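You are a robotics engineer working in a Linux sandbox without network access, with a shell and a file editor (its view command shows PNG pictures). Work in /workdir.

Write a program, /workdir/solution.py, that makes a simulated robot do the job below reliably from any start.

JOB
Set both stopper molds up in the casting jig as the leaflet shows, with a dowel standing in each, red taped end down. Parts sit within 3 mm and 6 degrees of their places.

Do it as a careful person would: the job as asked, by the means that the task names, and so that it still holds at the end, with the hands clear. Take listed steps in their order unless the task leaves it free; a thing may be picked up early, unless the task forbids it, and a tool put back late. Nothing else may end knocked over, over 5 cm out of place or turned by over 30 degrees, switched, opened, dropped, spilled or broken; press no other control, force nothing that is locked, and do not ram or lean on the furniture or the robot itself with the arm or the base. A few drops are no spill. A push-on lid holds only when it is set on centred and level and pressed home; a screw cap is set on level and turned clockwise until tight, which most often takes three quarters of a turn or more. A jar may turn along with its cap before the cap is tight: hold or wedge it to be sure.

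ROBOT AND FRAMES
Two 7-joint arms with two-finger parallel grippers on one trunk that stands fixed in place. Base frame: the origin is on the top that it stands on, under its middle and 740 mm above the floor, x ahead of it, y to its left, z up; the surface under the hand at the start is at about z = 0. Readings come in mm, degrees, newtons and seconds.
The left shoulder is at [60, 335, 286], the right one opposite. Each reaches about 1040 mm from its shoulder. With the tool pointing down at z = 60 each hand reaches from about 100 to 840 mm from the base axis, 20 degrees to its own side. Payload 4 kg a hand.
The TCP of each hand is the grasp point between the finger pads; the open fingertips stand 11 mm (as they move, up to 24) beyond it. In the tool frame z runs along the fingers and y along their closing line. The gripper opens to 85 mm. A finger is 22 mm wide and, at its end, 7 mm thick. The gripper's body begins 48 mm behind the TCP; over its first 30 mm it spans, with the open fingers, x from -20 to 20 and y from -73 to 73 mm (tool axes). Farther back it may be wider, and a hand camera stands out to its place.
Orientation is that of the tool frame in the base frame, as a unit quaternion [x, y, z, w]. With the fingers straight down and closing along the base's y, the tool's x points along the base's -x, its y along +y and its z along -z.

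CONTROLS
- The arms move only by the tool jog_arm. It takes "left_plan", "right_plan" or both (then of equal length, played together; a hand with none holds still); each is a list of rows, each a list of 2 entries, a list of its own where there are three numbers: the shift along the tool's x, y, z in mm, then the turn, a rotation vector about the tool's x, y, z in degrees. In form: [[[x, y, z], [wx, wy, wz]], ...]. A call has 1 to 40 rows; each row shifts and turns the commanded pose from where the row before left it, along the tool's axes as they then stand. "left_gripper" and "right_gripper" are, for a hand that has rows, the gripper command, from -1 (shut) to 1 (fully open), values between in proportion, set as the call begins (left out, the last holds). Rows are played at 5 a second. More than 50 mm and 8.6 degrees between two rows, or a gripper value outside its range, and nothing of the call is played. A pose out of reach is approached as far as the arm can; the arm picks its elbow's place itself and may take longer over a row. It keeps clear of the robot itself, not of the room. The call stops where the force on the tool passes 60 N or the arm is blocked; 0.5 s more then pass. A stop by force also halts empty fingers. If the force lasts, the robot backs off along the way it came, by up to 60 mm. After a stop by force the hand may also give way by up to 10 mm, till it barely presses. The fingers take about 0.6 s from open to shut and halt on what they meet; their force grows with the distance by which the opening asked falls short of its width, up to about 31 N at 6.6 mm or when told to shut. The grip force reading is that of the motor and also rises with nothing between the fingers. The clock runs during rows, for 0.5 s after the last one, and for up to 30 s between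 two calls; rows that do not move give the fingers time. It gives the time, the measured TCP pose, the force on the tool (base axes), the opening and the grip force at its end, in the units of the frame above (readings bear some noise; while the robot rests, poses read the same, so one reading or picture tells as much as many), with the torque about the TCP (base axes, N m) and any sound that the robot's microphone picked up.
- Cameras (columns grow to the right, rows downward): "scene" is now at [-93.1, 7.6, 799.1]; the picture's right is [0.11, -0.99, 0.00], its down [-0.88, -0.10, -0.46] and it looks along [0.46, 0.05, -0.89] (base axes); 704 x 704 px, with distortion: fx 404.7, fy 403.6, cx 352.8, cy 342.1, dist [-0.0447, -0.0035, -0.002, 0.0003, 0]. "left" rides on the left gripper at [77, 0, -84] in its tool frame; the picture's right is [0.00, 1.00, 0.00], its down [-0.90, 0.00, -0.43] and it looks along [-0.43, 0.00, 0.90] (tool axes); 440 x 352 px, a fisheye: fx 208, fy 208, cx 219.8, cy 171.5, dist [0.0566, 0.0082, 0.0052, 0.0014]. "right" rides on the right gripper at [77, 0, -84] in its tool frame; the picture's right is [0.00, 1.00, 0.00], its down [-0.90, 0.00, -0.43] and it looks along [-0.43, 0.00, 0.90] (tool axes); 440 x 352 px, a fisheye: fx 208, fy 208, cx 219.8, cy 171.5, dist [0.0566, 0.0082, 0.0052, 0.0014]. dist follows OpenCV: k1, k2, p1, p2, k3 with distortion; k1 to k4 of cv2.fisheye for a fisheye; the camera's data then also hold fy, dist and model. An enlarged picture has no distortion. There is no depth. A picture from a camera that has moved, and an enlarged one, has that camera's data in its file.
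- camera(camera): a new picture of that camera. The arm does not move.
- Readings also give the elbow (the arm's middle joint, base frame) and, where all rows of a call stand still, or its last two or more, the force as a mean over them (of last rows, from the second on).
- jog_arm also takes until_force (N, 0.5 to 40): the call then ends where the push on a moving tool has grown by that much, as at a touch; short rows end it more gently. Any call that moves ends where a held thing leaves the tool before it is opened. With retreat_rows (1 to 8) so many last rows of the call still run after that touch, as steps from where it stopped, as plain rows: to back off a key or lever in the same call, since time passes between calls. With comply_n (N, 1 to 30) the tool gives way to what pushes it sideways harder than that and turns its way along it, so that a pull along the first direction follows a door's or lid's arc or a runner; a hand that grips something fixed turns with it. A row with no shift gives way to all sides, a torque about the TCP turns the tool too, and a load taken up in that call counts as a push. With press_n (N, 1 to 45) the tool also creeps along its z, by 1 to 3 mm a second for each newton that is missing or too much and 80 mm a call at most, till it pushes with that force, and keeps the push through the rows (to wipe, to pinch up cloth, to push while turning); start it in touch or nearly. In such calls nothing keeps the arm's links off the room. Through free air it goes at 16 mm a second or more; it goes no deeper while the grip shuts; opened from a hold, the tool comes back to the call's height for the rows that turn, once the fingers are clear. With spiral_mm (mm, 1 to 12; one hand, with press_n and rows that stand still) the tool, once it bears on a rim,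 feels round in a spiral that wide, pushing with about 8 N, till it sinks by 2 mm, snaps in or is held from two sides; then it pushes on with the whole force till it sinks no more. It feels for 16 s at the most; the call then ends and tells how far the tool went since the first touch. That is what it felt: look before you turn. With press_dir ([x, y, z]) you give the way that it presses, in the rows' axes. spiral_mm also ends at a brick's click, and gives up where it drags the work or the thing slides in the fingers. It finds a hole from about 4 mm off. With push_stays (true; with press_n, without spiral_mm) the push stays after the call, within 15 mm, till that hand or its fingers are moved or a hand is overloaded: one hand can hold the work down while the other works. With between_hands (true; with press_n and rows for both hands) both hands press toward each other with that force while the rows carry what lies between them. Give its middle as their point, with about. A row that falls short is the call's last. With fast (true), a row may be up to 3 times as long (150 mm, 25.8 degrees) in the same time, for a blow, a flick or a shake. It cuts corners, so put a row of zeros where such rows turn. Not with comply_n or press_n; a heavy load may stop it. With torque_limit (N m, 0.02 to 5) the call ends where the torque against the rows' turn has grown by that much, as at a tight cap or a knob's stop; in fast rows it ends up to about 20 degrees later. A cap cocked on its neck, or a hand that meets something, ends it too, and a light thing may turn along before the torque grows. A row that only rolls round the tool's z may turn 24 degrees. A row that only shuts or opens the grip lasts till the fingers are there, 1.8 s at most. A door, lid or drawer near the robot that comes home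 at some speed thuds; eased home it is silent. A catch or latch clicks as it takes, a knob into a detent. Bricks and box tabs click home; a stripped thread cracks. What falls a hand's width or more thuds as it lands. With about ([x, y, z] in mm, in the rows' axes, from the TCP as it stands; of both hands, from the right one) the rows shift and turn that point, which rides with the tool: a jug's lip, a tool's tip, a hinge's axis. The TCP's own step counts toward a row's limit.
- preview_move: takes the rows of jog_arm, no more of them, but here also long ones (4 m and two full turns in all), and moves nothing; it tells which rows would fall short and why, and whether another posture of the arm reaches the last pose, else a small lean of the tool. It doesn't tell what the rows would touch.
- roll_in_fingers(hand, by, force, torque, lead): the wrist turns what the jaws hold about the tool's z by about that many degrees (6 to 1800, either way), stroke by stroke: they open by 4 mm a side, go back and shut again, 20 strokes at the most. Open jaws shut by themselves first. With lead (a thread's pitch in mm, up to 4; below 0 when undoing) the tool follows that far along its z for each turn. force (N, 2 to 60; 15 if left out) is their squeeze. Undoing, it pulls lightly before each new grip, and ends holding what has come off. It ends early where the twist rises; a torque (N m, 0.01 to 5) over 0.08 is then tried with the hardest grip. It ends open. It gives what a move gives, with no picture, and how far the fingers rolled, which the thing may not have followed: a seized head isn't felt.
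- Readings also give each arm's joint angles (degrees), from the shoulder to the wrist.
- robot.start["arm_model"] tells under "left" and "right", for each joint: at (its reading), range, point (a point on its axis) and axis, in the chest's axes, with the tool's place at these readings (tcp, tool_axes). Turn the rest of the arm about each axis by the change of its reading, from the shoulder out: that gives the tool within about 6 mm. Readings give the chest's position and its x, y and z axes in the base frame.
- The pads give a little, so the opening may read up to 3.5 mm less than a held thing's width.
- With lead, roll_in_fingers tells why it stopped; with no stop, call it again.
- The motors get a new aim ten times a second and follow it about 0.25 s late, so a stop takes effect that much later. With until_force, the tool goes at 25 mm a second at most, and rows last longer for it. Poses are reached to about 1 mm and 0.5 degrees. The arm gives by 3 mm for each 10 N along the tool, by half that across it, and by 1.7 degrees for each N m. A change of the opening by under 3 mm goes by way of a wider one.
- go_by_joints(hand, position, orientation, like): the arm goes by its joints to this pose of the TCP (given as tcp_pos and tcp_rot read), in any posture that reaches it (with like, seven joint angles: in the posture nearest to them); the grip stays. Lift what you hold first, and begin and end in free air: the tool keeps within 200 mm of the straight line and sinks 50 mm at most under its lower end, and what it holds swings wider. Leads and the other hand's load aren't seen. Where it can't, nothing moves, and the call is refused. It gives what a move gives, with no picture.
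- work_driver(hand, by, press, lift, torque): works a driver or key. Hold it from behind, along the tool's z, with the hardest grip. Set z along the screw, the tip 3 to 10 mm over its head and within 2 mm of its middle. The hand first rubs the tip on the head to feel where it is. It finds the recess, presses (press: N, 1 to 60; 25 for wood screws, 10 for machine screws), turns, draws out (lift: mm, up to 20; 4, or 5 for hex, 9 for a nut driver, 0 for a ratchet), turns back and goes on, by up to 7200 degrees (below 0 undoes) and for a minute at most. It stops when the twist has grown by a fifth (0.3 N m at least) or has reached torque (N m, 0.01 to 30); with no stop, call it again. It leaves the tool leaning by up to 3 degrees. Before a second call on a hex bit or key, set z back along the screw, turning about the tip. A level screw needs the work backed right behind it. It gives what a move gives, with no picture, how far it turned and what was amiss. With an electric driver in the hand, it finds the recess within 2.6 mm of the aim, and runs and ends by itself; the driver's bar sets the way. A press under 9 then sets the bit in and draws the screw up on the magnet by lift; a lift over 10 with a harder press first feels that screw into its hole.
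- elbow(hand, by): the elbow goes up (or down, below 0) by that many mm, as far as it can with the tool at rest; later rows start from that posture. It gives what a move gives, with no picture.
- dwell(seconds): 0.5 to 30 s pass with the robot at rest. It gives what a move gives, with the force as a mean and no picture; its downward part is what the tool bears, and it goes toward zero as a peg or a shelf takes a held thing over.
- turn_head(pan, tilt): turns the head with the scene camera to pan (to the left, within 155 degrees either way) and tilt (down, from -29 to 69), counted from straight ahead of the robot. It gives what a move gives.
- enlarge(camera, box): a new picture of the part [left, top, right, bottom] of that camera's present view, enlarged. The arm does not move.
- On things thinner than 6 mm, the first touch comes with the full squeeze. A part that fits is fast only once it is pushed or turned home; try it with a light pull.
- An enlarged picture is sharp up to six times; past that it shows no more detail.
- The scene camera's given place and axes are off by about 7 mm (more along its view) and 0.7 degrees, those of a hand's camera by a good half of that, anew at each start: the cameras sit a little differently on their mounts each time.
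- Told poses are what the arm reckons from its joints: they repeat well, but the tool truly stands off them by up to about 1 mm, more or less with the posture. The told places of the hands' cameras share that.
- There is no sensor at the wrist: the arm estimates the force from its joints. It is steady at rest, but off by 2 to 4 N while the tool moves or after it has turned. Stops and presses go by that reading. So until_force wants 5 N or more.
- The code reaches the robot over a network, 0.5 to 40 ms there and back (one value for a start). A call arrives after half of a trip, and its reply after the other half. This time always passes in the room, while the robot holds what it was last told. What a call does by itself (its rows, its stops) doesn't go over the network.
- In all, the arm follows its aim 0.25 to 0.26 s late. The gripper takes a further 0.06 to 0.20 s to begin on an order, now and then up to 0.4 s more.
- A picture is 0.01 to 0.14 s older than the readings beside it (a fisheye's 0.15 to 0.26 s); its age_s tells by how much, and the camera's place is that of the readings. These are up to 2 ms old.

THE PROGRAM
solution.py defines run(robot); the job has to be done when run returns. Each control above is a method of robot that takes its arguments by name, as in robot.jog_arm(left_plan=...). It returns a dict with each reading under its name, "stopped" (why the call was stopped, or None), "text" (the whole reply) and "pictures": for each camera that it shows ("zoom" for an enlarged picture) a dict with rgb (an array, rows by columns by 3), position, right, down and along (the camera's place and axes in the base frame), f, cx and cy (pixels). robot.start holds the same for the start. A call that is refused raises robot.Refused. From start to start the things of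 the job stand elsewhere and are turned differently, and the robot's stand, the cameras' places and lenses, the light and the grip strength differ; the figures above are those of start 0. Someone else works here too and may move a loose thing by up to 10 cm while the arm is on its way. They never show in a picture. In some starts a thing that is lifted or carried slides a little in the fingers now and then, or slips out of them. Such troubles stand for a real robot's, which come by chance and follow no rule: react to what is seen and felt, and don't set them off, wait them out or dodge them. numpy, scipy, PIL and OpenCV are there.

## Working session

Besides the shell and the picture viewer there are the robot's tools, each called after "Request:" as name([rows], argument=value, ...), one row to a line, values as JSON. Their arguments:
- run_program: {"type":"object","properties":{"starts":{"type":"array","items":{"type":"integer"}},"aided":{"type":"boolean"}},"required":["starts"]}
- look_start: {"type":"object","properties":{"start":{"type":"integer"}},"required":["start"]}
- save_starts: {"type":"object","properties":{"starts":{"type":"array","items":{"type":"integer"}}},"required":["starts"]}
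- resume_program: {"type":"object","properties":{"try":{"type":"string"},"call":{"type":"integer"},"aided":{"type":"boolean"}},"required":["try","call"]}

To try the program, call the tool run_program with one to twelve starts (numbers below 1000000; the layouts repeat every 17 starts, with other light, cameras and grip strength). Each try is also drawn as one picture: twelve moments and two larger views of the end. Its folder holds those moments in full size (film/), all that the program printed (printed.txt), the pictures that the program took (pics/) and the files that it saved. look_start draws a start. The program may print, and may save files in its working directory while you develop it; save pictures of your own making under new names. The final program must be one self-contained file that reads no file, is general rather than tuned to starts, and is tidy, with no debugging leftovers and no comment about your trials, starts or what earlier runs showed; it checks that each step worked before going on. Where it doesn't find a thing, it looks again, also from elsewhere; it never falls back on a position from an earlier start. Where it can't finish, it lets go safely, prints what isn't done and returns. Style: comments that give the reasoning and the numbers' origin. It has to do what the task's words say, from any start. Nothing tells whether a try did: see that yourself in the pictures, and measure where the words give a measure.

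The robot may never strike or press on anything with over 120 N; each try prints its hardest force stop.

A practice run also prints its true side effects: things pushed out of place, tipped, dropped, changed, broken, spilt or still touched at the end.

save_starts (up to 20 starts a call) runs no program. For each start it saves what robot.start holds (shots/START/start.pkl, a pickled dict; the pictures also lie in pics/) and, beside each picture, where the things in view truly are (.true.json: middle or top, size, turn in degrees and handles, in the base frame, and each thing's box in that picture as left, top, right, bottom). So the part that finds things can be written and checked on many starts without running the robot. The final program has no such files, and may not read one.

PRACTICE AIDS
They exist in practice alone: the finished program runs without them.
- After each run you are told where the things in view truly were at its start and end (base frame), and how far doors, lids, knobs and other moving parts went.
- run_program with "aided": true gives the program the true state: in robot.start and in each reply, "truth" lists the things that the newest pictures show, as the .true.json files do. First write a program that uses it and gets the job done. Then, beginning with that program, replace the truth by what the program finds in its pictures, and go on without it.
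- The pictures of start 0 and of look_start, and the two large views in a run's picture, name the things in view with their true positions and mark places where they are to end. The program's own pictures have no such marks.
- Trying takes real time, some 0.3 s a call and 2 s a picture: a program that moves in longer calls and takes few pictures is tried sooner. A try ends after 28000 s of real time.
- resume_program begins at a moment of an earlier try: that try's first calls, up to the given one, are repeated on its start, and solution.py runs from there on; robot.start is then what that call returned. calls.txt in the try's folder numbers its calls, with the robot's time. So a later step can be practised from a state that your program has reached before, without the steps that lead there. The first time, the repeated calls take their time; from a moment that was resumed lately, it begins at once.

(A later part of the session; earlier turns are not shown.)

```bash
cd /workdir; cat src/00_head.py src/10_geometry.py src/20_shape.py src/25_kit.py
```

```text
"""Sets two stopper molds up in the casting jig."""
import collections
import functools
import itertools
from dataclasses import dataclass, field

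import cv2
import numpy as np
from numpy.linalg import norm
from scipy import ndimage
from scipy.optimize import least_squares
from scipy.spatial import ConvexHull, cKDTree
from scipy.spatial.transform import Rotation


# ---------------------------------------------------------------------------
# Geometry.  Poses are 4x4 matrices; lengths are in mm and angles in degrees.
# ---------------------------------------------------------------------------

def pose(position=(0, 0, 0), rotation=np.eye(3)):
    T = np.eye(4)
    T[:3, :3], T[:3, 3] = rotation, position
    return T


def shift(x=0.0, y=0.0, z=0.0):
    return pose((x, y, z))


def turn(x=0.0, y=0.0, z=0.0):
    """The turn given by a rotation vector."""
    return pose(rotation=cv2.Rodrigues(np.radians([x, y, z]))[0])


def nudge(v):
    """The pose made of the shift v[:3] and the turn v[3:]."""
    return shift(*v[:3]) @ turn(*v[3:6])


def inverse(T):
    return pose(-T[:3, :3].T @ T[:3, 3], T[:3, :3].T)


def carry(T, points):
    return np.asarray(points, float) @ T[:3, :3].T + T[:3, 3]


def rotvec(T):
    return Rotation.from_matrix(T[:3, :3]).as_rotvec(degrees=True)


def moved(T, v):
    """T shifted by v[:3] and turned by v[3:] about its own origin, both in the outer axes."""
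    return pose(T[:3, 3] + v[:3], turn(*v[3:6])[:3, :3] @ T[:3, :3])


def difference(A, B):
    """The v for which moved(B, v) is A."""
    return np.r_[A[:3, 3] - B[:3, 3], rotvec(A @ inverse(B))]


def apart(A, B):
    """Distance and angle between two poses."""
    v = difference(A, B)
    return norm(v[:3]), norm(v[3:])


def between(poses, mm=25.0, degrees=8.0):
    """The poses after the first, with so many between them that no step is larger than that."""
    found = []
    for begin, goal in zip(poses, poses[1:]):
        way = difference(goal, begin)
        count = int(max(norm(way[:3]) / mm, norm(way[3:]) / degrees)) + 1
        found += [moved(begin, way * k / count) for k in range(1, count + 1)]
    return found


def unit(v):
    return v / np.maximum(norm(v, axis=-1, keepdims=True), 1e-9)


def heading(v):
    return np.degrees(np.arctan2(v[1], v[0]))


def wrap(angle):
    return (angle + 180) % 360 - 180


def corners(xs, ys, zs):
    return np.array(list(itertools.product(xs, ys, zs)), float)


class Solid:
    """A convex body, given by its corner points."""

    def __init__(self, points):
        self.points = np.asarray(points, float)
        planes = np.unique(ConvexHull(self.points).equations.round(5), axis=0)
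        self.normals, self.offsets = planes[:, :3], planes[:, 3]

    def distance(self, points):
        """How far points lie outside (below 0: inside); near a corner it errs on the short side."""
        return (points @ self.normals.T + self.offsets).max(-1)

    def hides(self, points, eye, grow):
        """Whether the body, grown by so much, stands between each point and the eye."""
        outside = points @ self.normals.T + self.offsets - grow
        rate = (eye - points) @ self.normals.T
        rate[np.abs(rate) < 1e-9] = 1e-9
        crossing = -outside / rate
        enters = np.where(rate < 0, crossing, 0).max(1).clip(0)
        leaves = np.where(rate > 0, crossing, 1).min(1).clip(None, 1)
        return enters < leaves


def block(xs, ys, zs):
    return Solid(corners(xs, ys, zs))


# ---------------------------------------------------------------------------
# The shapes of the kit.  Each has its origin in the middle of its underside,
# x along its length and z up.
# ---------------------------------------------------------------------------

class Shape:
    """Convex solids for hiding and touching, and the edges that a camera can see."""

    def __init__(self, name, colour, solids, edges, alike=()):
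        self.name, self.colour, self.solids = name, colour, solids
        self.edges = np.array(edges, float)
        self.points = np.vstack([s.points for s in solids])
        self.size = np.ptp(self.points, axis=0)
        self.middle = self.points.min(0) + self.size / 2
        # The turns about its middle after which the shape is the same as before.
        self.symmetries = [np.eye(4)] + [shift(*self.middle) @ turn(*v) @ shift(*-self.middle)
                                         for v in alike]

    def edges_seen_from(self, eye):
        return self.edges

    def solids_seen_from(self, eye):
        """A hand's camera does not see its own housing."""
        return [s for s in self.solids if s.distance(eye) > 8]

    def hides(self, points, eye, grow):
        return np.any([s.hides(points, eye, grow) for s in self.solids_seen_from(eye)], axis=0)

    def cloud(self):
        """Points at most 5 mm apart all over the shape, for checks of clearance."""
        found = []
        for solid in self.solids:
            spans = zip(solid.points.min(0), solid.points.max(0))
            grid = corners(*[np.linspace(a, b, int((b - a) / 5) + 2) for a, b in spans])
            depth = solid.distance(grid)
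            found += [grid[(depth < 0.1) & (depth > -3)], solid.points]
        found = np.vstack(found)
        return found[np.unique((found / 2.5).round(), axis=0, return_index=True)[1]]

    def rests(self):
        """The different ways in which it can lie on a level top, with its middle over the origin.

        The first is the right way up.  Nothing stays standing that is over 7 times as high as wide.
        """
        found = []
        for v in ((0, 0), (90, 0), (-90, 0), (0, 90), (0, -90), (180, 0)):
            size = np.abs(carry(turn(*v), self.size))
            known = [(other @ s)[2, :3] for other in found for s in self.symmetries]
            if size[2] < 7 * size[:2].min() and not any(np.allclose(turn(*v)[2, :3], k) for k in known):
                found.append(shift(z=size[2] / 2) @ turn(*v) @ shift(*-self.middle))
        return found


class Rod(Shape):
    """A round shape: its two long edges lie where the line of sight grazes it."""

    def cloud(self):
        return np.vstack([arc(self.size[0] / 2, z, angles=range(0, 360, 60))
                          for z in np.arange(0, self.size[2] + 1, 5)])

    def edges_seen_from(self, eye):
        radius = self.size[0] / 2
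        graze = np.arccos(min(1, radius / norm(eye[:2])))
        angles = np.arctan2(eye[1], eye[0]) + np.array([-graze, graze])
        sides = [corners([radius * np.cos(a)], [radius * np.sin(a)], [0, self.size[2]]) for a in angles]
        return np.concatenate([self.edges, sides])


@dataclass(eq=False)
class Thing:
    """A shape at a pose in the base frame."""
    shape: Shape
    pose: np.ndarray
    misses: int = 0     # how often a hand that came for it did not find it so

    @property
    def middle(self):
        return carry(self.pose, self.shape.middle)

    @property
    def points(self):
        return carry(self.pose, self.shape.points)

    def moved(self, v):
        """Shifted by v[:3], and turned by v[3:] about its middle."""
        return Thing(self.shape, moved(self.pose @ shift(*self.shape.middle), v) @ shift(*-self.shape.middle))


def ring(xs, ys, z):
    return np.array([[xs[0], ys[0], z], [xs[1], ys[0], z], [xs[1], ys[1], z], [xs[0], ys[1], z]], float)


def span(width, middle=0.0):
    return middle - width / 2, middle + width / 2


def arc(radius, z, x=0.0, y=0.0, angles=range(0, 360, 20)):
    a = np.radians(angles)
    return np.c_[x + radius * np.cos(a), y + radius * np.sin(a), np.full(len(a), z)]


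def chain(points):
    return list(zip(points[:-1], points[1:]))


def loop(points):
    return list(zip(points, np.roll(points, -1, axis=0)))


def tube(*rings):
    """The edges round each ring and from each ring to the next."""
    return [e for r in rings for e in loop(r)] + [e for a, b in chain(rings) for e in zip(a, b)]


def plate(name, colour, size, recesses, bores=(), alike=()):
    """A block with a row of recesses (x, y, length, width, floor height) and bores (x, y, diameter)."""
    xs, ys, zs = span(size[0]), span(size[1]), (0, size[2])
    edges = tube(*[ring(xs, ys, z) for z in zs])
    solids, begin = [], xs[0]
    for x, y, length, width, floor in sorted(recesses):
        along, across = span(length, x), span(width, y)
        edges += tube(ring(along, across, floor), ring(along, across, size[2]))
        solids.append(block((begin, along[0]), ys, zs))
        # The side walls reach 1 mm into their neighbours, so that no sight passes between them.
        wide = span(length + 2, x)
        solids += [block(wide, (ys[0], across[0]), zs), block(wide, (across[1], ys[1]), zs)]
        if floor:
            solids.append(block(wide, ys, (0, floor)))
        begin = along[1]
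    solids.append(block((begin, xs[1]), ys, zs))
    edges += [e for x, y, diameter in bores for z in zs for e in loop(arc(diameter / 2, z, x, y))]
    return Shape(name, colour, solids, edges, alike)


# All sizes below were measured in enlarged pictures of the kit, to about 0.2 mm.
MOLD_X, UPRIGHT_X = 48.0, 118.0         # from the jig's middle to a pocket, and to a slot
JIG_TOP, JIG_FLOOR = 24.0, 10.0         # heights of its face, and of the floor of pockets and slots
HALF_TOP, HALF_FLOOR = 46.0, 12.0       # heights of a mold half, and of the floor of its hollow
SHOULDER, TENON_TOP = 100.0, 124.0      # heights on an upright
BAR_HEIGHT = 20.0
DOWEL_LENGTH, TAPE_LENGTH = 170.0, 55.0
SIDES = (-1, 1)
HALF_TURNS = ((0, 0, 180), (180, 0, 0), (0, 180, 0))


def mold_half():
    """A block with a 2 mm chamfer round its top and half a cone cut out of its +y face."""
    foot, neck = (ring(span(49.8), span(21.8), z) for z in (0, HALF_TOP - 2))
    top = ring(span(46), span(18), HALF_TOP)
    mouth = arc(17.8, HALF_TOP, y=11, angles=np.linspace(186.5, 353.5, 13))
    floor = arc(13.5, HALF_FLOOR, y=10.9, angles=np.linspace(180, 360, 13))
    lips = arc(17.5, HALF_TOP - 2, y=10.9, angles=[180, 360])
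    round_back = [3, 0, 1, 2]
    edges = (loop(foot) + list(zip(foot, neck)) + list(zip(neck, top)) + loop(floor)
             + chain(np.r_[floor[:1], lips[:1], neck[round_back], lips[1:], floor[-1:]])
             + loop(np.r_[top[round_back], mouth[::-1]]))
    # The wall is cut into convex wedges, each from a piece of the cone to the nearest corners.
    wedges = (([0, 2], [3, 0]), ([2, 4], [0]), ([4, 6], [0]), ([6], [0, 1]),
              ([6, 8], [1]), ([8, 10], [1]), ([10, 12], [1, 2]))
    solids = [Solid(np.r_[mouth[a], floor[a], foot[c], neck[c], top[c]]) for a, c in wedges]
    return Shape("mold half", "purple", solids + [Solid(np.r_[foot, foot + [0, 0, HALF_FLOOR]])], edges)


def upright():
    """A post with a square tenon, whose tip has a 2 mm chamfer."""
    body = [ring(span(29.9), span(19.9), z) for z in (0, SHOULDER)]
    tenon = [ring(span(w), span(w), z) for w, z in ((14, SHOULDER), (14, TENON_TOP - 2), (10, TENON_TOP))]
    return Shape("upright", "oak", [Solid(np.vstack(body)), Solid(np.vstack(tenon))],
                 tube(*body) + tube(*tenon), HALF_TURNS[:1])


def dowel():
    """The taped end is at z = 0.  Both ends have a 1 mm chamfer."""
    rings = [arc(3, 0), arc(4, 1), arc(4, DOWEL_LENGTH - 1), arc(3, DOWEL_LENGTH)]
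    edges = [e for r in rings + [arc(4, TAPE_LENGTH)] for e in loop(r)]
    return Rod("dowel", "dowel", [Solid(np.vstack(rings))], edges, [(0, 0, a) for a in range(30, 360, 30)])


def leaflet():
    """A 420 x 300 mm sheet that leans at 60 degrees on a prop; the origin is under its lower edge."""
    sheet = carry(shift(z=3) @ turn(x=60), ring(span(420), (0, 300), 0))
    return Shape("leaflet", "paper", [Solid(np.r_[sheet, ring(span(420), (0, 195), 0)])], loop(sheet))


HALF, UPRIGHT, DOWEL, LEAFLET = mold_half(), upright(), dowel(), leaflet()
JIG = plate("jig", "pine", (299.8, 99.8, JIG_TOP),
            [(s * x, 0, length, width, JIG_FLOOR) for s in SIDES
             for x, length, width in ((MOLD_X, 51.1, 45.1), (UPRIGHT_X, 30.9, 20.9))], alike=HALF_TURNS[:1])
RACK = plate("dowel rack", "pine", (149.9, 89.9, 26), [(s * 40, 22, 31.5, 21.5, 4) for s in SIDES])
RACK_HOLES = [shift(s * 40, -25, 4) for s in SIDES]
COLLAR = plate("collar", "blue", (155.8, 53.8, 20), [(s * MOLD_X, 0, 51.2, 45.2, 0) for s in SIDES],
               alike=HALF_TURNS)
BAR = plate("bridge bar", "walnut", (275.8, 31.8, BAR_HEIGHT),
            [(s * UPRIGHT_X, 0, 15.5, 15.5, 0) for s in SIDES],
            bores=[(s * MOLD_X, 0, 9.4) for s in SIDES], alike=HALF_TURNS)


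def post(radius, heights, x=0.0, y=0.0):
    return Solid(np.vstack([arc(radius, z, x, y, range(0, 360, 30)) for z in heights]))


def fingertip(gap):
    """How far beyond the TCP the fingers end: they swing on 57 mm links, from 11 (open) to 24."""
    return np.sqrt(57.0 ** 2 - (gap / 2 - 6) ** 2) - 33


@functools.lru_cache(maxsize=None)
def hand(gap):
    """The gripper and wrist in the tool frame, measured in pictures of them from two sides."""
    y, z = gap / 2, fingertip(gap)
    solids = []
    for s in SIDES:
        links = [(x * width, s * b, c) for x in SIDES for width, b, c in (
            (20, y + 1, z - 39), (20, y + 15, z - 39), (14, y + 31, z - 44), (14, y + 31, z - 53),
            (14, 68, -82), (14, 68, -98), (20, 5, -85))]
        solids += [block(span(22), (s * y, s * (y + 7)), (z - 38, z)),
                   block(span(16), (s * (y + 6), s * (y + 14.5)), (z - 40, z - 6)), Solid(links)]
    palm = Solid(np.r_[ring(span(40), span(40), -46), ring(span(40), span(84), -78), ring(span(76), span(84), -112)])
    return Shape("hand", None, solids + [
        palm, post(47, (-355, -110)), block((-54, -30), span(36), (-122, -84)),
        block((30, 100), span(36), (-118, -74)), block((30, 82), span(94), (-175, -126))], [])


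# The robot's own fixed parts: the foot, bracket and pole of the head, and the arms' bases.
TRUNK = Shape("trunk", None, [post(49, (0, 65)), block((-60, 77), span(62), (60, 116)),
                              Solid(np.r_[arc(22, 110, x=-5), arc(22, 720, x=-125)])], [])
ARM_BASE = Shape("arm base", None, [post(52, (0, 200)), post(85, (200, 345))], [])
# The part of the table that the hands reach, and a little more.
WORK_AREA = block((-100, 750), span(1300), span(10))
```

```bash
cd /workdir; cat src/30_view.py src/40_fit.py src/45_find.py
```

```text
# ---------------------------------------------------------------------------
# Pictures.
# ---------------------------------------------------------------------------

# Hue (from, to; degrees) and least saturation of the materials, once the table is made grey:
# the measured ranges with some room.  The sheen on top faces is what sets the low saturations.
COLOURS = {
    "purple": (255, 335, 0.14),
    "blue": (205, 245, 0.35),
    "walnut": (-15, 34, 0.10),
    "oak": (18, 40, 0.25),
    "pine": (25, 52, 0.22),
    "dowel": (-20, 52, 0.17),
    "red": (-25, 18, 0.45),
    "not green": (-165, 70, 0.25),
}
# The woods lie close together (walnut 21, oak 30, pine 36), but keep within these narrower hues.
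WOODS = {"walnut": (-15, 26.3), "oak": (26.3, 32.9), "pine": (31, 52), "dowel": (-20, 52)}


class View:
    """An enlarged picture, which has no distortion, with the camera that took it."""

    def __init__(self, picture, camera):
        self.camera = camera
        self.rgb = picture["rgb"].astype(np.float32)
        self.size = np.array(self.rgb.shape[1::-1])
        self.f, self.centre = picture["f"], np.array([picture["cx"], picture["cy"]])
        self.told = camera.told
        self.robot = [thing for arm in camera.arms for thing in arm.body()]     # as it stood then
        self._likeness = {}

    @property
    def pose(self):
        return self.told @ self.camera.correction

    def pixels(self, points):
        """Where points given in the camera's frame appear."""
        return points[..., :2] / np.maximum(points[..., 2:], 5) * self.f + self.centre

    def shows(self, points, border=0):
        uv = self.pixels(points)
        return (points[..., 2] > 10) & ((uv >= border) & (uv <= self.size - 1 - border)).all(-1)

    def rays(self, uv):
        uv = (np.asarray(uv, float) - self.centre) / self.f
        return unit(np.concatenate([uv, np.ones(uv.shape[:-1] + (1,))], -1) @ self.pose[:3, :3].T)

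    def at_height(self, uv, z):
        """The points of height z that lie behind these pixels."""
        rays, eye = self.rays(uv), self.pose[:3, 3]
        return eye + rays * (z - eye[2]) / np.minimum(rays[..., 2:], -0.01)

    def mask(self, things, zoom=1.0, corner=(0, 0), size=None):
        """1 where the things appear; zoom, corner and size make it a scaled cut from the picture."""
        mask = np.zeros(self.size[::-1] if size is None else (size, size), np.uint8)
        for thing in things:
            T = inverse(self.pose) @ thing.pose
            for solid in thing.shape.solids_seen_from(inverse(T)[:3, 3]):
                points = beyond(carry(T, solid.points), 20)
                if len(points):
                    uv = (self.pixels(points) - corner) * zoom
                    cv2.fillConvexPoly(mask, cv2.convexHull((uv * 16).astype(np.int32)), 1, shift=4)
        return mask

    def hsv(self):
        balanced = cv2.GaussianBlur(self.rgb, (0, 0), 0.8) * self.camera.grey.mean() / self.camera.grey
        return cv2.cvtColor(balanced.astype(np.float32), cv2.COLOR_RGB2HSV)

    def hue_within(self, low, high):
        """By how many degrees each pixel's hue lies within that range."""
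        return (high - low) / 2 - np.abs(wrap(self.hsv[..., 0] - (low + high) / 2))

    def likeness(self, colour):
        """For each pixel, 0 to 1: how much it looks like that material."""
        if colour not in self._likeness:
            _, saturation, value = np.moveaxis(self.hsv, 2, 0)
            if colour == "paper":
                # Paper is a third brighter than the table or more; the closing fills in its print.
                likeness = (ndimage.grey_closing(value, 25) / self.camera.grey.mean() - 1.1) * 5
            else:
                low, high, least = COLOURS[colour]
                within = self.hue_within(low, high)
                # Near black, grain alone looks saturated.
                saturation = saturation * value / (value + 8)
                likeness = (within / 8 + 0.5).clip(0, 1) * ((saturation / least - 1) * 2 + 0.5).clip(0, 1)
                # A face in shadow shows what it mirrors more than its own colour: it may be anything.
                likeness = np.maximum(likeness, 0.55 * (5.5 - 10 * value / self.camera.grey.mean()).clip(0, 1))
            self._likeness[colour] = likeness.clip(0, 1).astype(np.float32)
        return self._likeness[colour]


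def beyond(points, depth):
    """Points that span what lies deeper than that of the convex body which the given ones span."""
    deep = points[:, 2] > depth
    if deep.all():
        return points
    a, b = points[deep, None], points[None, ~deep]
    cuts = a + (b - a) * (a[..., 2:] - depth) / (a[..., 2:] - b[..., 2:])
    return np.r_[points[deep], cuts.reshape(-1, 3)]


def grown(mask, pixels):
    return cv2.dilate(mask.astype(np.uint8), np.ones((2 * pixels + 1,) * 2, np.uint8)) > 0


def sample(image, uv):
    uv = uv.astype(np.float32)
    return cv2.remap(image, uv[..., 0], uv[..., 1], cv2.INTER_LINEAR, borderMode=cv2.BORDER_REPLICATE)


# ---------------------------------------------------------------------------
# Fitting shapes to the edges in pictures.
# ---------------------------------------------------------------------------

def in_front(view, thing, others):
    """What may hide some of the thing, of the others and the robot, judged by the balls that hold them."""
    others = others + view.robot

    def ball(t):
        way, radius = t.middle - view.pose[:3, 3], norm(t.shape.size) / 2
        return unit(way), norm(way), radius, np.arcsin(radius / norm(way)) if radius < norm(way) else np.pi

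    way, far, radius, angle = ball(thing)
    return [other for other, (w, f, r, a) in zip(others, map(ball, others))
            if f - r < far + radius and np.arccos(np.clip(w @ way, -1, 1)) < a + angle]


def hidden(view, points, others, grow):
    eye = view.pose[:3, 3]
    found = np.zeros(len(points), bool)
    for other in others:
        B = inverse(other.pose)
        found |= other.shape.hides(carry(B, points), carry(B, eye), grow)
    return found


def visible_samples(view, thing, others, spacing):
    """Points (in the thing's frame) `spacing` pixels apart on its edges in view, and their directions."""
    T = inverse(view.pose) @ thing.pose
    eye = inverse(T)[:3, 3]
    edges = thing.shape.edges_seen_from(eye)
    edges = edges[(carry(T, edges)[..., 2] > 10).all(1)]
    ends = view.pixels(carry(T, edges))
    lengths = norm(ends[:, 1] - ends[:, 0], axis=1)
    along = np.arange(spacing / 2, lengths.sum(), spacing)
    index = np.searchsorted(np.cumsum(lengths), along)
    back = (np.cumsum(lengths)[index] - along) / lengths[index]
    ways = edges[index, 1] - edges[index, 0]
    points = edges[index, 1] - back[:, None] * ways
    keep = view.shows(carry(T, points), border=4)
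    # An edge lies on its own shape, which is shrunk a little for the test; other things are grown,
    # since their places are less sure and their own edges would mislead.
    keep[keep] = ~thing.shape.hides(points[keep], eye, -0.15)
    keep[keep] = ~hidden(view, carry(thing.pose, points[keep]), in_front(view, thing, others), 0.3)
    return points[keep], unit(ways[keep])


class EdgeSearch:
    """For each sample on a thing's edges: the picture's edges that lie across it, and their merit."""

    KEPT = 6

    def __init__(self, view, thing, others, reach_mm):
        self.view, self.to_camera = view, inverse(view.pose)
        points, ways = visible_samples(view, thing, others, spacing=5)
        self.count = min(len(points), 500)
        some = np.linspace(0, len(points) - 1, self.count).astype(int)
        self.points, self.weight = points[some], len(points) / max(self.count, 1)
        T = self.to_camera @ thing.pose
        self.uv = view.pixels(carry(T, self.points))
        tangent = unit(view.pixels(carry(T, self.points + 0.1 * ways[some])) - self.uv)
        self.normal = tangent[:, ::-1] * [1, -1]
        self.scale = view.f / carry(T, self.points)[:, 2]
        self.offsets, self.merits = np.zeros((2, self.count, self.KEPT))
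        self.outline = np.zeros(self.count, bool)
        if self.count:
            reach = int(np.clip(reach_mm * np.median(self.scale), 4, 90)) + 3
            self._scan(thing, tangent, np.arange(-reach, reach + 1.0))

    def _scan(self, thing, tangent, steps):
        lines = self.uv[:, None] + steps[:, None] * self.normal[:, None]
        strips = [lines + k * tangent[:, None] for k in range(-3, 4)]
        tone = np.mean([sample(self.view.rgb, s) for s in strips], axis=0)
        own = np.mean([sample(self.view.likeness(thing.shape.colour), s) for s in strips[1::2]], axis=0)
        slope = norm(ndimage.gaussian_filter1d(tone, 0.9, axis=1, order=1), axis=2)
        before, after = np.roll(slope, 1, 1), np.roll(slope, -1, 1)
        # Set against the brightness, an edge in shadow counts nearly as much as one in light.
        # Grain reaches about 0.01 on that scale; edges that are far stronger all count the same.
        strength = slope / (tone.mean(2) + 40)
        merit = strength ** 2 / (strength ** 2 + 0.03 ** 2) * ((slope >= before) & (slope > after))
        merit[:, :3] = merit[:, -3:] = 0
        # The thing's colour has to lie on the side where the thing is, and rather not on the other.
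        mask = self.view.mask([thing]).astype(np.float32)
        inside = [sample(mask, (self.uv + k * self.normal)[:, None]) > 0.5 for k in (-2.5, 2.5)]
        for covered, k in zip(inside, (3, -3)):
            beside = np.roll(own, k, 1)
            merit *= np.where(covered, 0.15 + 0.85 * beside, 1 - 0.6 * beside)
        self.outline = (inside[0] != inside[1])[:, 0]
        fraction = (0.5 * (after - before) / np.maximum(2 * slope - before - after, 1e-9)).clip(-1, 1)
        best = np.argsort(-merit, axis=1)[:, :self.KEPT]
        self.offsets = np.take_along_axis(steps + fraction, best, 1)
        self.merits = np.take_along_axis(merit, best, 1)

    def displacement(self, thing):
        uv = self.view.pixels(carry(self.to_camera @ thing.pose, self.points))
        return ((uv - self.uv) * self.normal).sum(1)


@dataclass
class Fit:
    x: np.ndarray           # the parameters found
    # For each thing in each view:
    outline: np.ndarray     # the number of samples on its outline,
    met: np.ndarray         # how many of these lie on an edge,
    evidence: np.ndarray    # and how many of all its samples do, less what chance alone would give


def fit_edges(scene, spread, reaches, tries=24):
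    """Finds the parameters x for which scene(x) matches the pictures best.

    scene(x) lists (view, thing, things that may hide it).  spread is how far each parameter is
    likely to be from 0.  The search narrows over `reaches` (mm across an edge).
    """
    spread = np.asarray(spread, float)
    x = np.zeros(len(spread))
    for stage, reach in enumerate(reaches):
        searches = [EdgeSearch(*entry, reach) for entry in scene(x)]
        if not sum(s.count for s in searches):
            return Fit(x, *np.zeros((3, len(searches))))
        # Pixels across each edge for one spread of each parameter.
        J = np.transpose([np.concatenate([s.displacement(entry[1])
                                          for s, entry in zip(searches, scene(x + 0.01 * step))]) / 0.01
                          for step in np.diag(spread)])
        offsets, merits, scale = (np.concatenate([getattr(s, key) for s in searches])
                                  for key in ("offsets", "merits", "scale"))
        # Several beginnings, so that an edge does not settle for its neighbour.
        u = np.random.default_rng(0).normal(size=(1 if stage else tries, len(x)))
        u[0] = 0
        for share in np.geomspace(0.3, 0.02, 9):
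            blur = np.maximum(share * reach * scale, 0.7)
            for _ in range(2):
                misses = offsets - (u @ J.T)[..., None]
                pull = merits * np.exp(-0.5 * (misses / blur[:, None]) ** 2)
                total = pull.sum(2)
                # Neighbouring samples share their errors: four of them count as one.
                trust = 0.25 / ((total + 0.15) * blur ** 2)
                normal = (J.T * (trust * total)[:, None]) @ J + np.eye(len(x))
                gradient = (trust * (pull * misses).sum(2)) @ J - (u + x / spread)
                u += np.linalg.solve(normal, gradient[..., None])[..., 0]
        best = np.argmax(0.25 * np.log(total + 0.15).sum(1) - 0.5 * ((u + x / spread) ** 2).sum(1))
        x = x + u[best] * spread
    met = ((np.abs(misses[best]) < np.maximum(1.5, 0.4 * scale)[:, None]) * (merits / 0.3).clip(0, 1)).max(1)
    pieces = zip(searches, np.split(met, np.cumsum([s.count for s in searches])[:-1]))
    return Fit(x, *np.transpose([(s.outline.sum(), m[s.outline].sum(), s.weight * (m - 0.35).sum()) for s, m in pieces]))


# ---------------------------------------------------------------------------
# Finding things in pictures.
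# ---------------------------------------------------------------------------

DOUBTFUL = 0.3      # the most that a pixel counts for when something else may have given it its colour

# How far a thing may be from where it is thought to be (3 shifts, 3 turns).
LYING_FLAT = (5, 5, 0.7, 0.2, 0.2, 5)
ANYHOW = (3, 3, 3, 3, 3, 3)
# What is left of a camera's error after calibration; the arms are true to about 1 mm.
CAMERA_ERROR = (1, 1, 1, 0.25, 0.25, 0.3)


def colour_evidence(view, colour, others):
    """For each pixel, from 1 (a thing of that colour shows here) to -1 (none can be here)."""
    def showing(colours, margin):
        return grown(view.mask([t for t in others + view.robot if t.shape.colour in colours]), margin)

    evidence = 2 * view.likeness(colour) - 1
    if colour in WOODS:
        distinct = cv2.GaussianBlur(view.hue_within(*WOODS[colour]).clip(-1, 1), (0, 0), 1.2)
        # A dowel is made of pine, and does not stand out from it.
        on_wood = distinct * (colour != "dowel")
        evidence = np.minimum(evidence, np.where(showing(WOODS, 2), on_wood, distinct.clip(DOUBTFUL)))
    # The leaflets show all the parts' colours.
    evidence = np.where(showing(["paper"], 2), evidence.clip(None, DOUBTFUL), evidence)
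    # What lies behind a known thing is not ruled out, only less likely than what can be seen.
    evidence = np.where(showing(COLOURS, 0), evidence.clip(-0.2), evidence)
    taken = [colour, None] + ["dowel"] * (colour in ("red", "walnut"))
    return np.where(showing(taken, 1), -0.1, evidence).astype(np.float32)


def patches(view, shape, mask):
    """The patches in the mask that may be of the shape, the largest first: (pixels, centre, radius)."""
    count, labels, stats, centres = cv2.connectedComponentsWithStats(mask.astype(np.uint8))
    spots = view.at_height(np.nan_to_num(centres), 0)
    areas = stats[:, cv2.CC_STAT_AREA] * (norm(spots - view.pose[:3, 3], axis=1) / view.f) ** 2
    # Most of a thing may be hidden: a third of its smallest face is enough to look into.
    least = max(np.prod(np.sort(shape.size)[:2]) / 3, 100)
    for k in sorted(range(1, count), key=lambda k: -areas[k]):
        if areas[k] > least and (shape is LEAFLET or WORK_AREA.distance(spots[k]) < 0):
            yield labels == k, centres[k], stats[k, 2:4].max() / 2


def attitudes(shape, rests):
    """Each way of resting at each heading, in steps that move the ends by a third of the width."""
    step = np.clip(np.degrees(0.66 * np.median(shape.size) / shape.size.max()), 2, 12)
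    found = []
    for rest in rests:
        same_again = sum(np.allclose((rest @ s)[2, :3], rest[2, :3]) for s in shape.symmetries)
        found += [turn(z=yaw) @ rest for yaw in np.arange(0, 360 / same_again, step)]
    return found


def match_outlines(view, shape, poses, evidence, uv, reach):
    """Slides the outline of each pose over what lies within `reach` of uv: (score, thing), best first."""
    def over(pixel, T):
        return Thing(shape, shift(*view.at_height(pixel, carry(T, shape.middle)[2])[:2]) @ T)

    middle = carry(inverse(view.pose), over(uv, poses[0]).middle)
    scale = view.f * norm(middle) / max(middle[2], 50) ** 2
    zoom = min(1.0, 14 / (scale * np.median(shape.size)))
    half = int(0.6 * zoom * scale * norm(shape.size)) + 2
    room = int(zoom * reach) + half // 2
    warp = np.c_[np.eye(2) * zoom, half + room - np.asarray(uv) * zoom]
    window = cv2.warpAffine(cv2.GaussianBlur(evidence, (0, 0), 0.4 / zoom), warp,
                            (2 * (half + room) + 1,) * 2, borderValue=-0.1)
    found = []
    for T in poses:
        stamp = view.mask([over(uv, T)], 2 * zoom, uv - (half + 0.25) / zoom, 4 * half + 2)
        stamp = cv2.resize(stamp.astype(np.float32), None, fx=0.5, fy=0.5, interpolation=cv2.INTER_AREA)
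        _, score, _, at = cv2.minMaxLoc(cv2.matchTemplate(window, stamp, cv2.TM_CCORR))
        found.append((score / zoom ** 2, over(uv + (np.array(at) - room) / zoom, T)))
    return sorted(found, key=lambda entry: -entry[0])


def mismatch(thing, other):
    """Distance and angle between two poses of one shape, at their least over its symmetries."""
    if isinstance(thing.shape, Rod):
        angle = np.degrees(np.arccos(np.clip(thing.pose[:3, 2] @ other.pose[:3, 2], -1, 1)))
    else:
        angle = min(apart(thing.pose @ s, other.pose)[1] for s in thing.shape.symmetries)
    return norm(thing.middle - other.middle), angle


def near(thing, other, mm, degrees):
    return thing.shape is other.shape and bool(np.all(np.less(mismatch(thing, other), (mm, degrees))))


def guess(view, shape, rests, others):
    """For each patch of the shape's colour that nothing known explains, the poses that might.

    The patch that the shape fits best comes first.
    """
    evidence = colour_evidence(view, shape.colour, others)
    poses, found = attitudes(shape, rests), []
    unexplained = evidence > 0.5
    for _ in range(16):
        patch, uv, radius = next(patches(view, shape, unexplained), [None] * 3)
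        if patch is None:
            break
        best = match_outlines(view, shape, poses[::2], evidence, uv, radius)[0][1]
        # Perspective changes across the picture, so the match is made again round the first find.
        uv = view.pixels(carry(inverse(view.pose), best.middle))
        matches = match_outlines(view, shape, poses, evidence, uv, 0)
        score, best = matches[0]
        covered = view.mask([best]) > 0
        if score < 0.2 * covered.sum() or not unexplained[covered].any():
            unexplained &= ~patch
            continue
        distinct = []
        for other_score, thing in matches:
            if other_score > 0.8 * score and all(mismatch(thing, d)[1] > 20 for d in distinct[:10]):
                distinct.append(thing)
        spilt = (unexplained & grown(covered, 4) & ~grown(covered, 1)).sum()
        found.append(((score - 2 * spilt) / covered.sum(), distinct[:10]))
        evidence[covered] = evidence[covered].clip(None, 0)
        unexplained &= ~grown(covered, 2)
    return [things for _, things in sorted(found, key=lambda entry: -entry[0])]


def guess_anyhow(views, shape, spot, others):
    """Poses near the spot, leaning any way, in which the shape lies within its colour in all the views.

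    Many poses drawn by chance climb uphill, and the worse half is dropped again and again.
    """
    rng = np.random.default_rng(0)
    model = shape.cloud[rng.choice(len(shape.cloud), 90)] - shape.middle
    if shape is DOWEL:
        model = corners([0], [0], np.linspace(0, DOWEL_LENGTH, 60)) - shape.middle
    taped = ((model[:, 2] + shape.middle[2] < TAPE_LENGTH) & (shape is DOWEL)).astype(int)
    sharp = [np.dstack([colour_evidence(view, c, others) for c in (shape.colour, "red")]) for view in views]

    def lookup(maps, points, layer):
        found = []
        for view, evidence in zip(views, maps):
            local = carry(inverse(view.pose), points)
            u, v = np.moveaxis(view.pixels(local).round().clip(0, view.size - 1).astype(int), -1, 0)
            found.append(np.where(view.shows(local), evidence[v, u, layer], -0.1))
        return np.mean(found, axis=0)

    # Each pose begins with one of its points at a place that has the colour in most views.
    grid = spot * [1, 1, 0] + corners(range(-150, 151, 4), range(-150, 151, 4), range(2, 160, 4))
    votes = lookup(sharp, grid, taped.max())
    if votes.max() < 0.4:
        return []
    seeds, count = grid[votes > 0.7 * votes.max()], 3200
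    turns = Rotation.random(count, rng).as_matrix()
    anchors = rng.choice(model[taped == taped.max()], count)
    middles = rng.choice(seeds, count) - np.einsum("nij,nj->ni", turns, anchors)

    def merit(maps, turns, middles):
        points = middles[:, None] + model @ turns.transpose(0, 2, 1)
        return lookup(maps, points, taped).mean(1) + 0.05 * (points[..., 2].min(1) + 1).clip(None, 0)

    for stride in np.geomspace(7, 1, 6):
        maps = [cv2.GaussianBlur(evidence, (0, 0), 0.5 * stride * view.f / norm(spot - view.pose[:3, 3]))
                for view, evidence in zip(views, sharp)]
        merits = merit(maps, turns, middles)
        for _ in range(30):
            steps = rng.normal(size=(2, len(turns), 3)) * stride * rng.random((2, len(turns), 1))
            tried = (turns @ Rotation.from_rotvec(steps[0] * 2 / (shape.size.sum() - shape.size)).as_matrix(),
                     middles + steps[1])
            gain = merit(maps, *tried) - merits
            turns[gain > 0], middles[gain > 0] = tried[0][gain > 0], tried[1][gain > 0]
            merits += gain.clip(0)
        better = np.argsort(-merits)[:len(merits) // 2]
        turns, middles = turns[better], middles[better]
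    distinct = []
    for R, middle in zip(turns, middles):
        thing = Thing(shape, pose(middle, R) @ shift(*-shape.middle))
        if not any(near(thing, other, 5, 12) for other in distinct):
            distinct.append(thing)
    return distinct[:10]


def look_alikes(thing):
    """The thing turned by quarter turns in each way that leaves its outline much the same."""
    shape, found = thing.shape, [thing]
    for R in Rotation.create_group("O").as_matrix():
        other = Thing(shape, thing.pose @ pose(shape.middle, R) @ shift(*-shape.middle))
        if np.all(np.abs(R) @ shape.size < 1.65 * shape.size) and not any(near(other, f, 1, 1) for f in found):
            found.append(other)
    return found[1:]


@dataclass
class Sighting:
    thing: Thing
    quality: float      # 0 to 1: how much of its outline lies on edges
    filled: float       # 0 to 1: how much of what should show of it has its colour
    evidence: float

    @property
    def likely(self):
        return self.quality > 0.55 and self.filled > 0.75

    @property
    def sure(self):
        return self.quality > 0.8 and self.filled > 0.85


def best_of(sightings):
    return max(sightings, key=lambda sighting: sighting.evidence)


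def points_in_view(view, thing, others):
    """Those of the points spread over the thing that lie in the picture and behind nothing else."""
    points = carry(thing.pose, thing.shape.cloud)
    points = points[view.shows(carry(inverse(view.pose), points))]
    return points[~hidden(view, points, in_front(view, thing, others), 0.3)]


def filled(views, thing, others):
    coloured = [np.zeros(2)]
    for view in views:
        uv = view.pixels(carry(inverse(view.pose), points_in_view(view, thing, others)))
        u, v = uv.round().astype(int).T
        inner = cv2.erode(view.mask([thing]), None)[v, u] > 0
        coloured.append(view.likeness(thing.shape.colour)[v, u][inner] > 0.4)
    return float(np.concatenate(coloured).mean())


def refine(views, thing, others, spread, reach, anchors=()):
    """Fits the thing to the pictures; spread is how far it may be off, reach how far to look for edges.

    Each camera is a little off in its own way.  Anchors, things whose poses are known and which
    show in the same pictures, take that error out.
    """
    with_errors = len(views) > 1 or len(anchors) > 0
    centre = shift(*thing.middle)

    def scene(x):
        entries = []
        for view, error in zip(views, x[6:].reshape(-1, 6) if with_errors else [np.zeros(6)]):
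            E = centre @ nudge(error) @ inverse(centre)
            shown = [Thing(t.shape, E @ t.pose) for t in (thing.moved(x[:6]), *anchors)]
            entries += [(view, t, others + [s for s in shown if s is not t]) for t in shown]
        return entries

    fit = fit_edges(scene, np.r_[spread, CAMERA_ERROR * len(views) * with_errors], np.geomspace(reach, 0.6, 3))
    own, found = slice(None, None, 1 + len(anchors)), thing.moved(fit.x[:6])
    return Sighting(found, fit.met[own].sum() / max(fit.outline[own].sum(), 20),
                    filled(views, found, others + list(anchors)), fit.evidence[own].sum())
```

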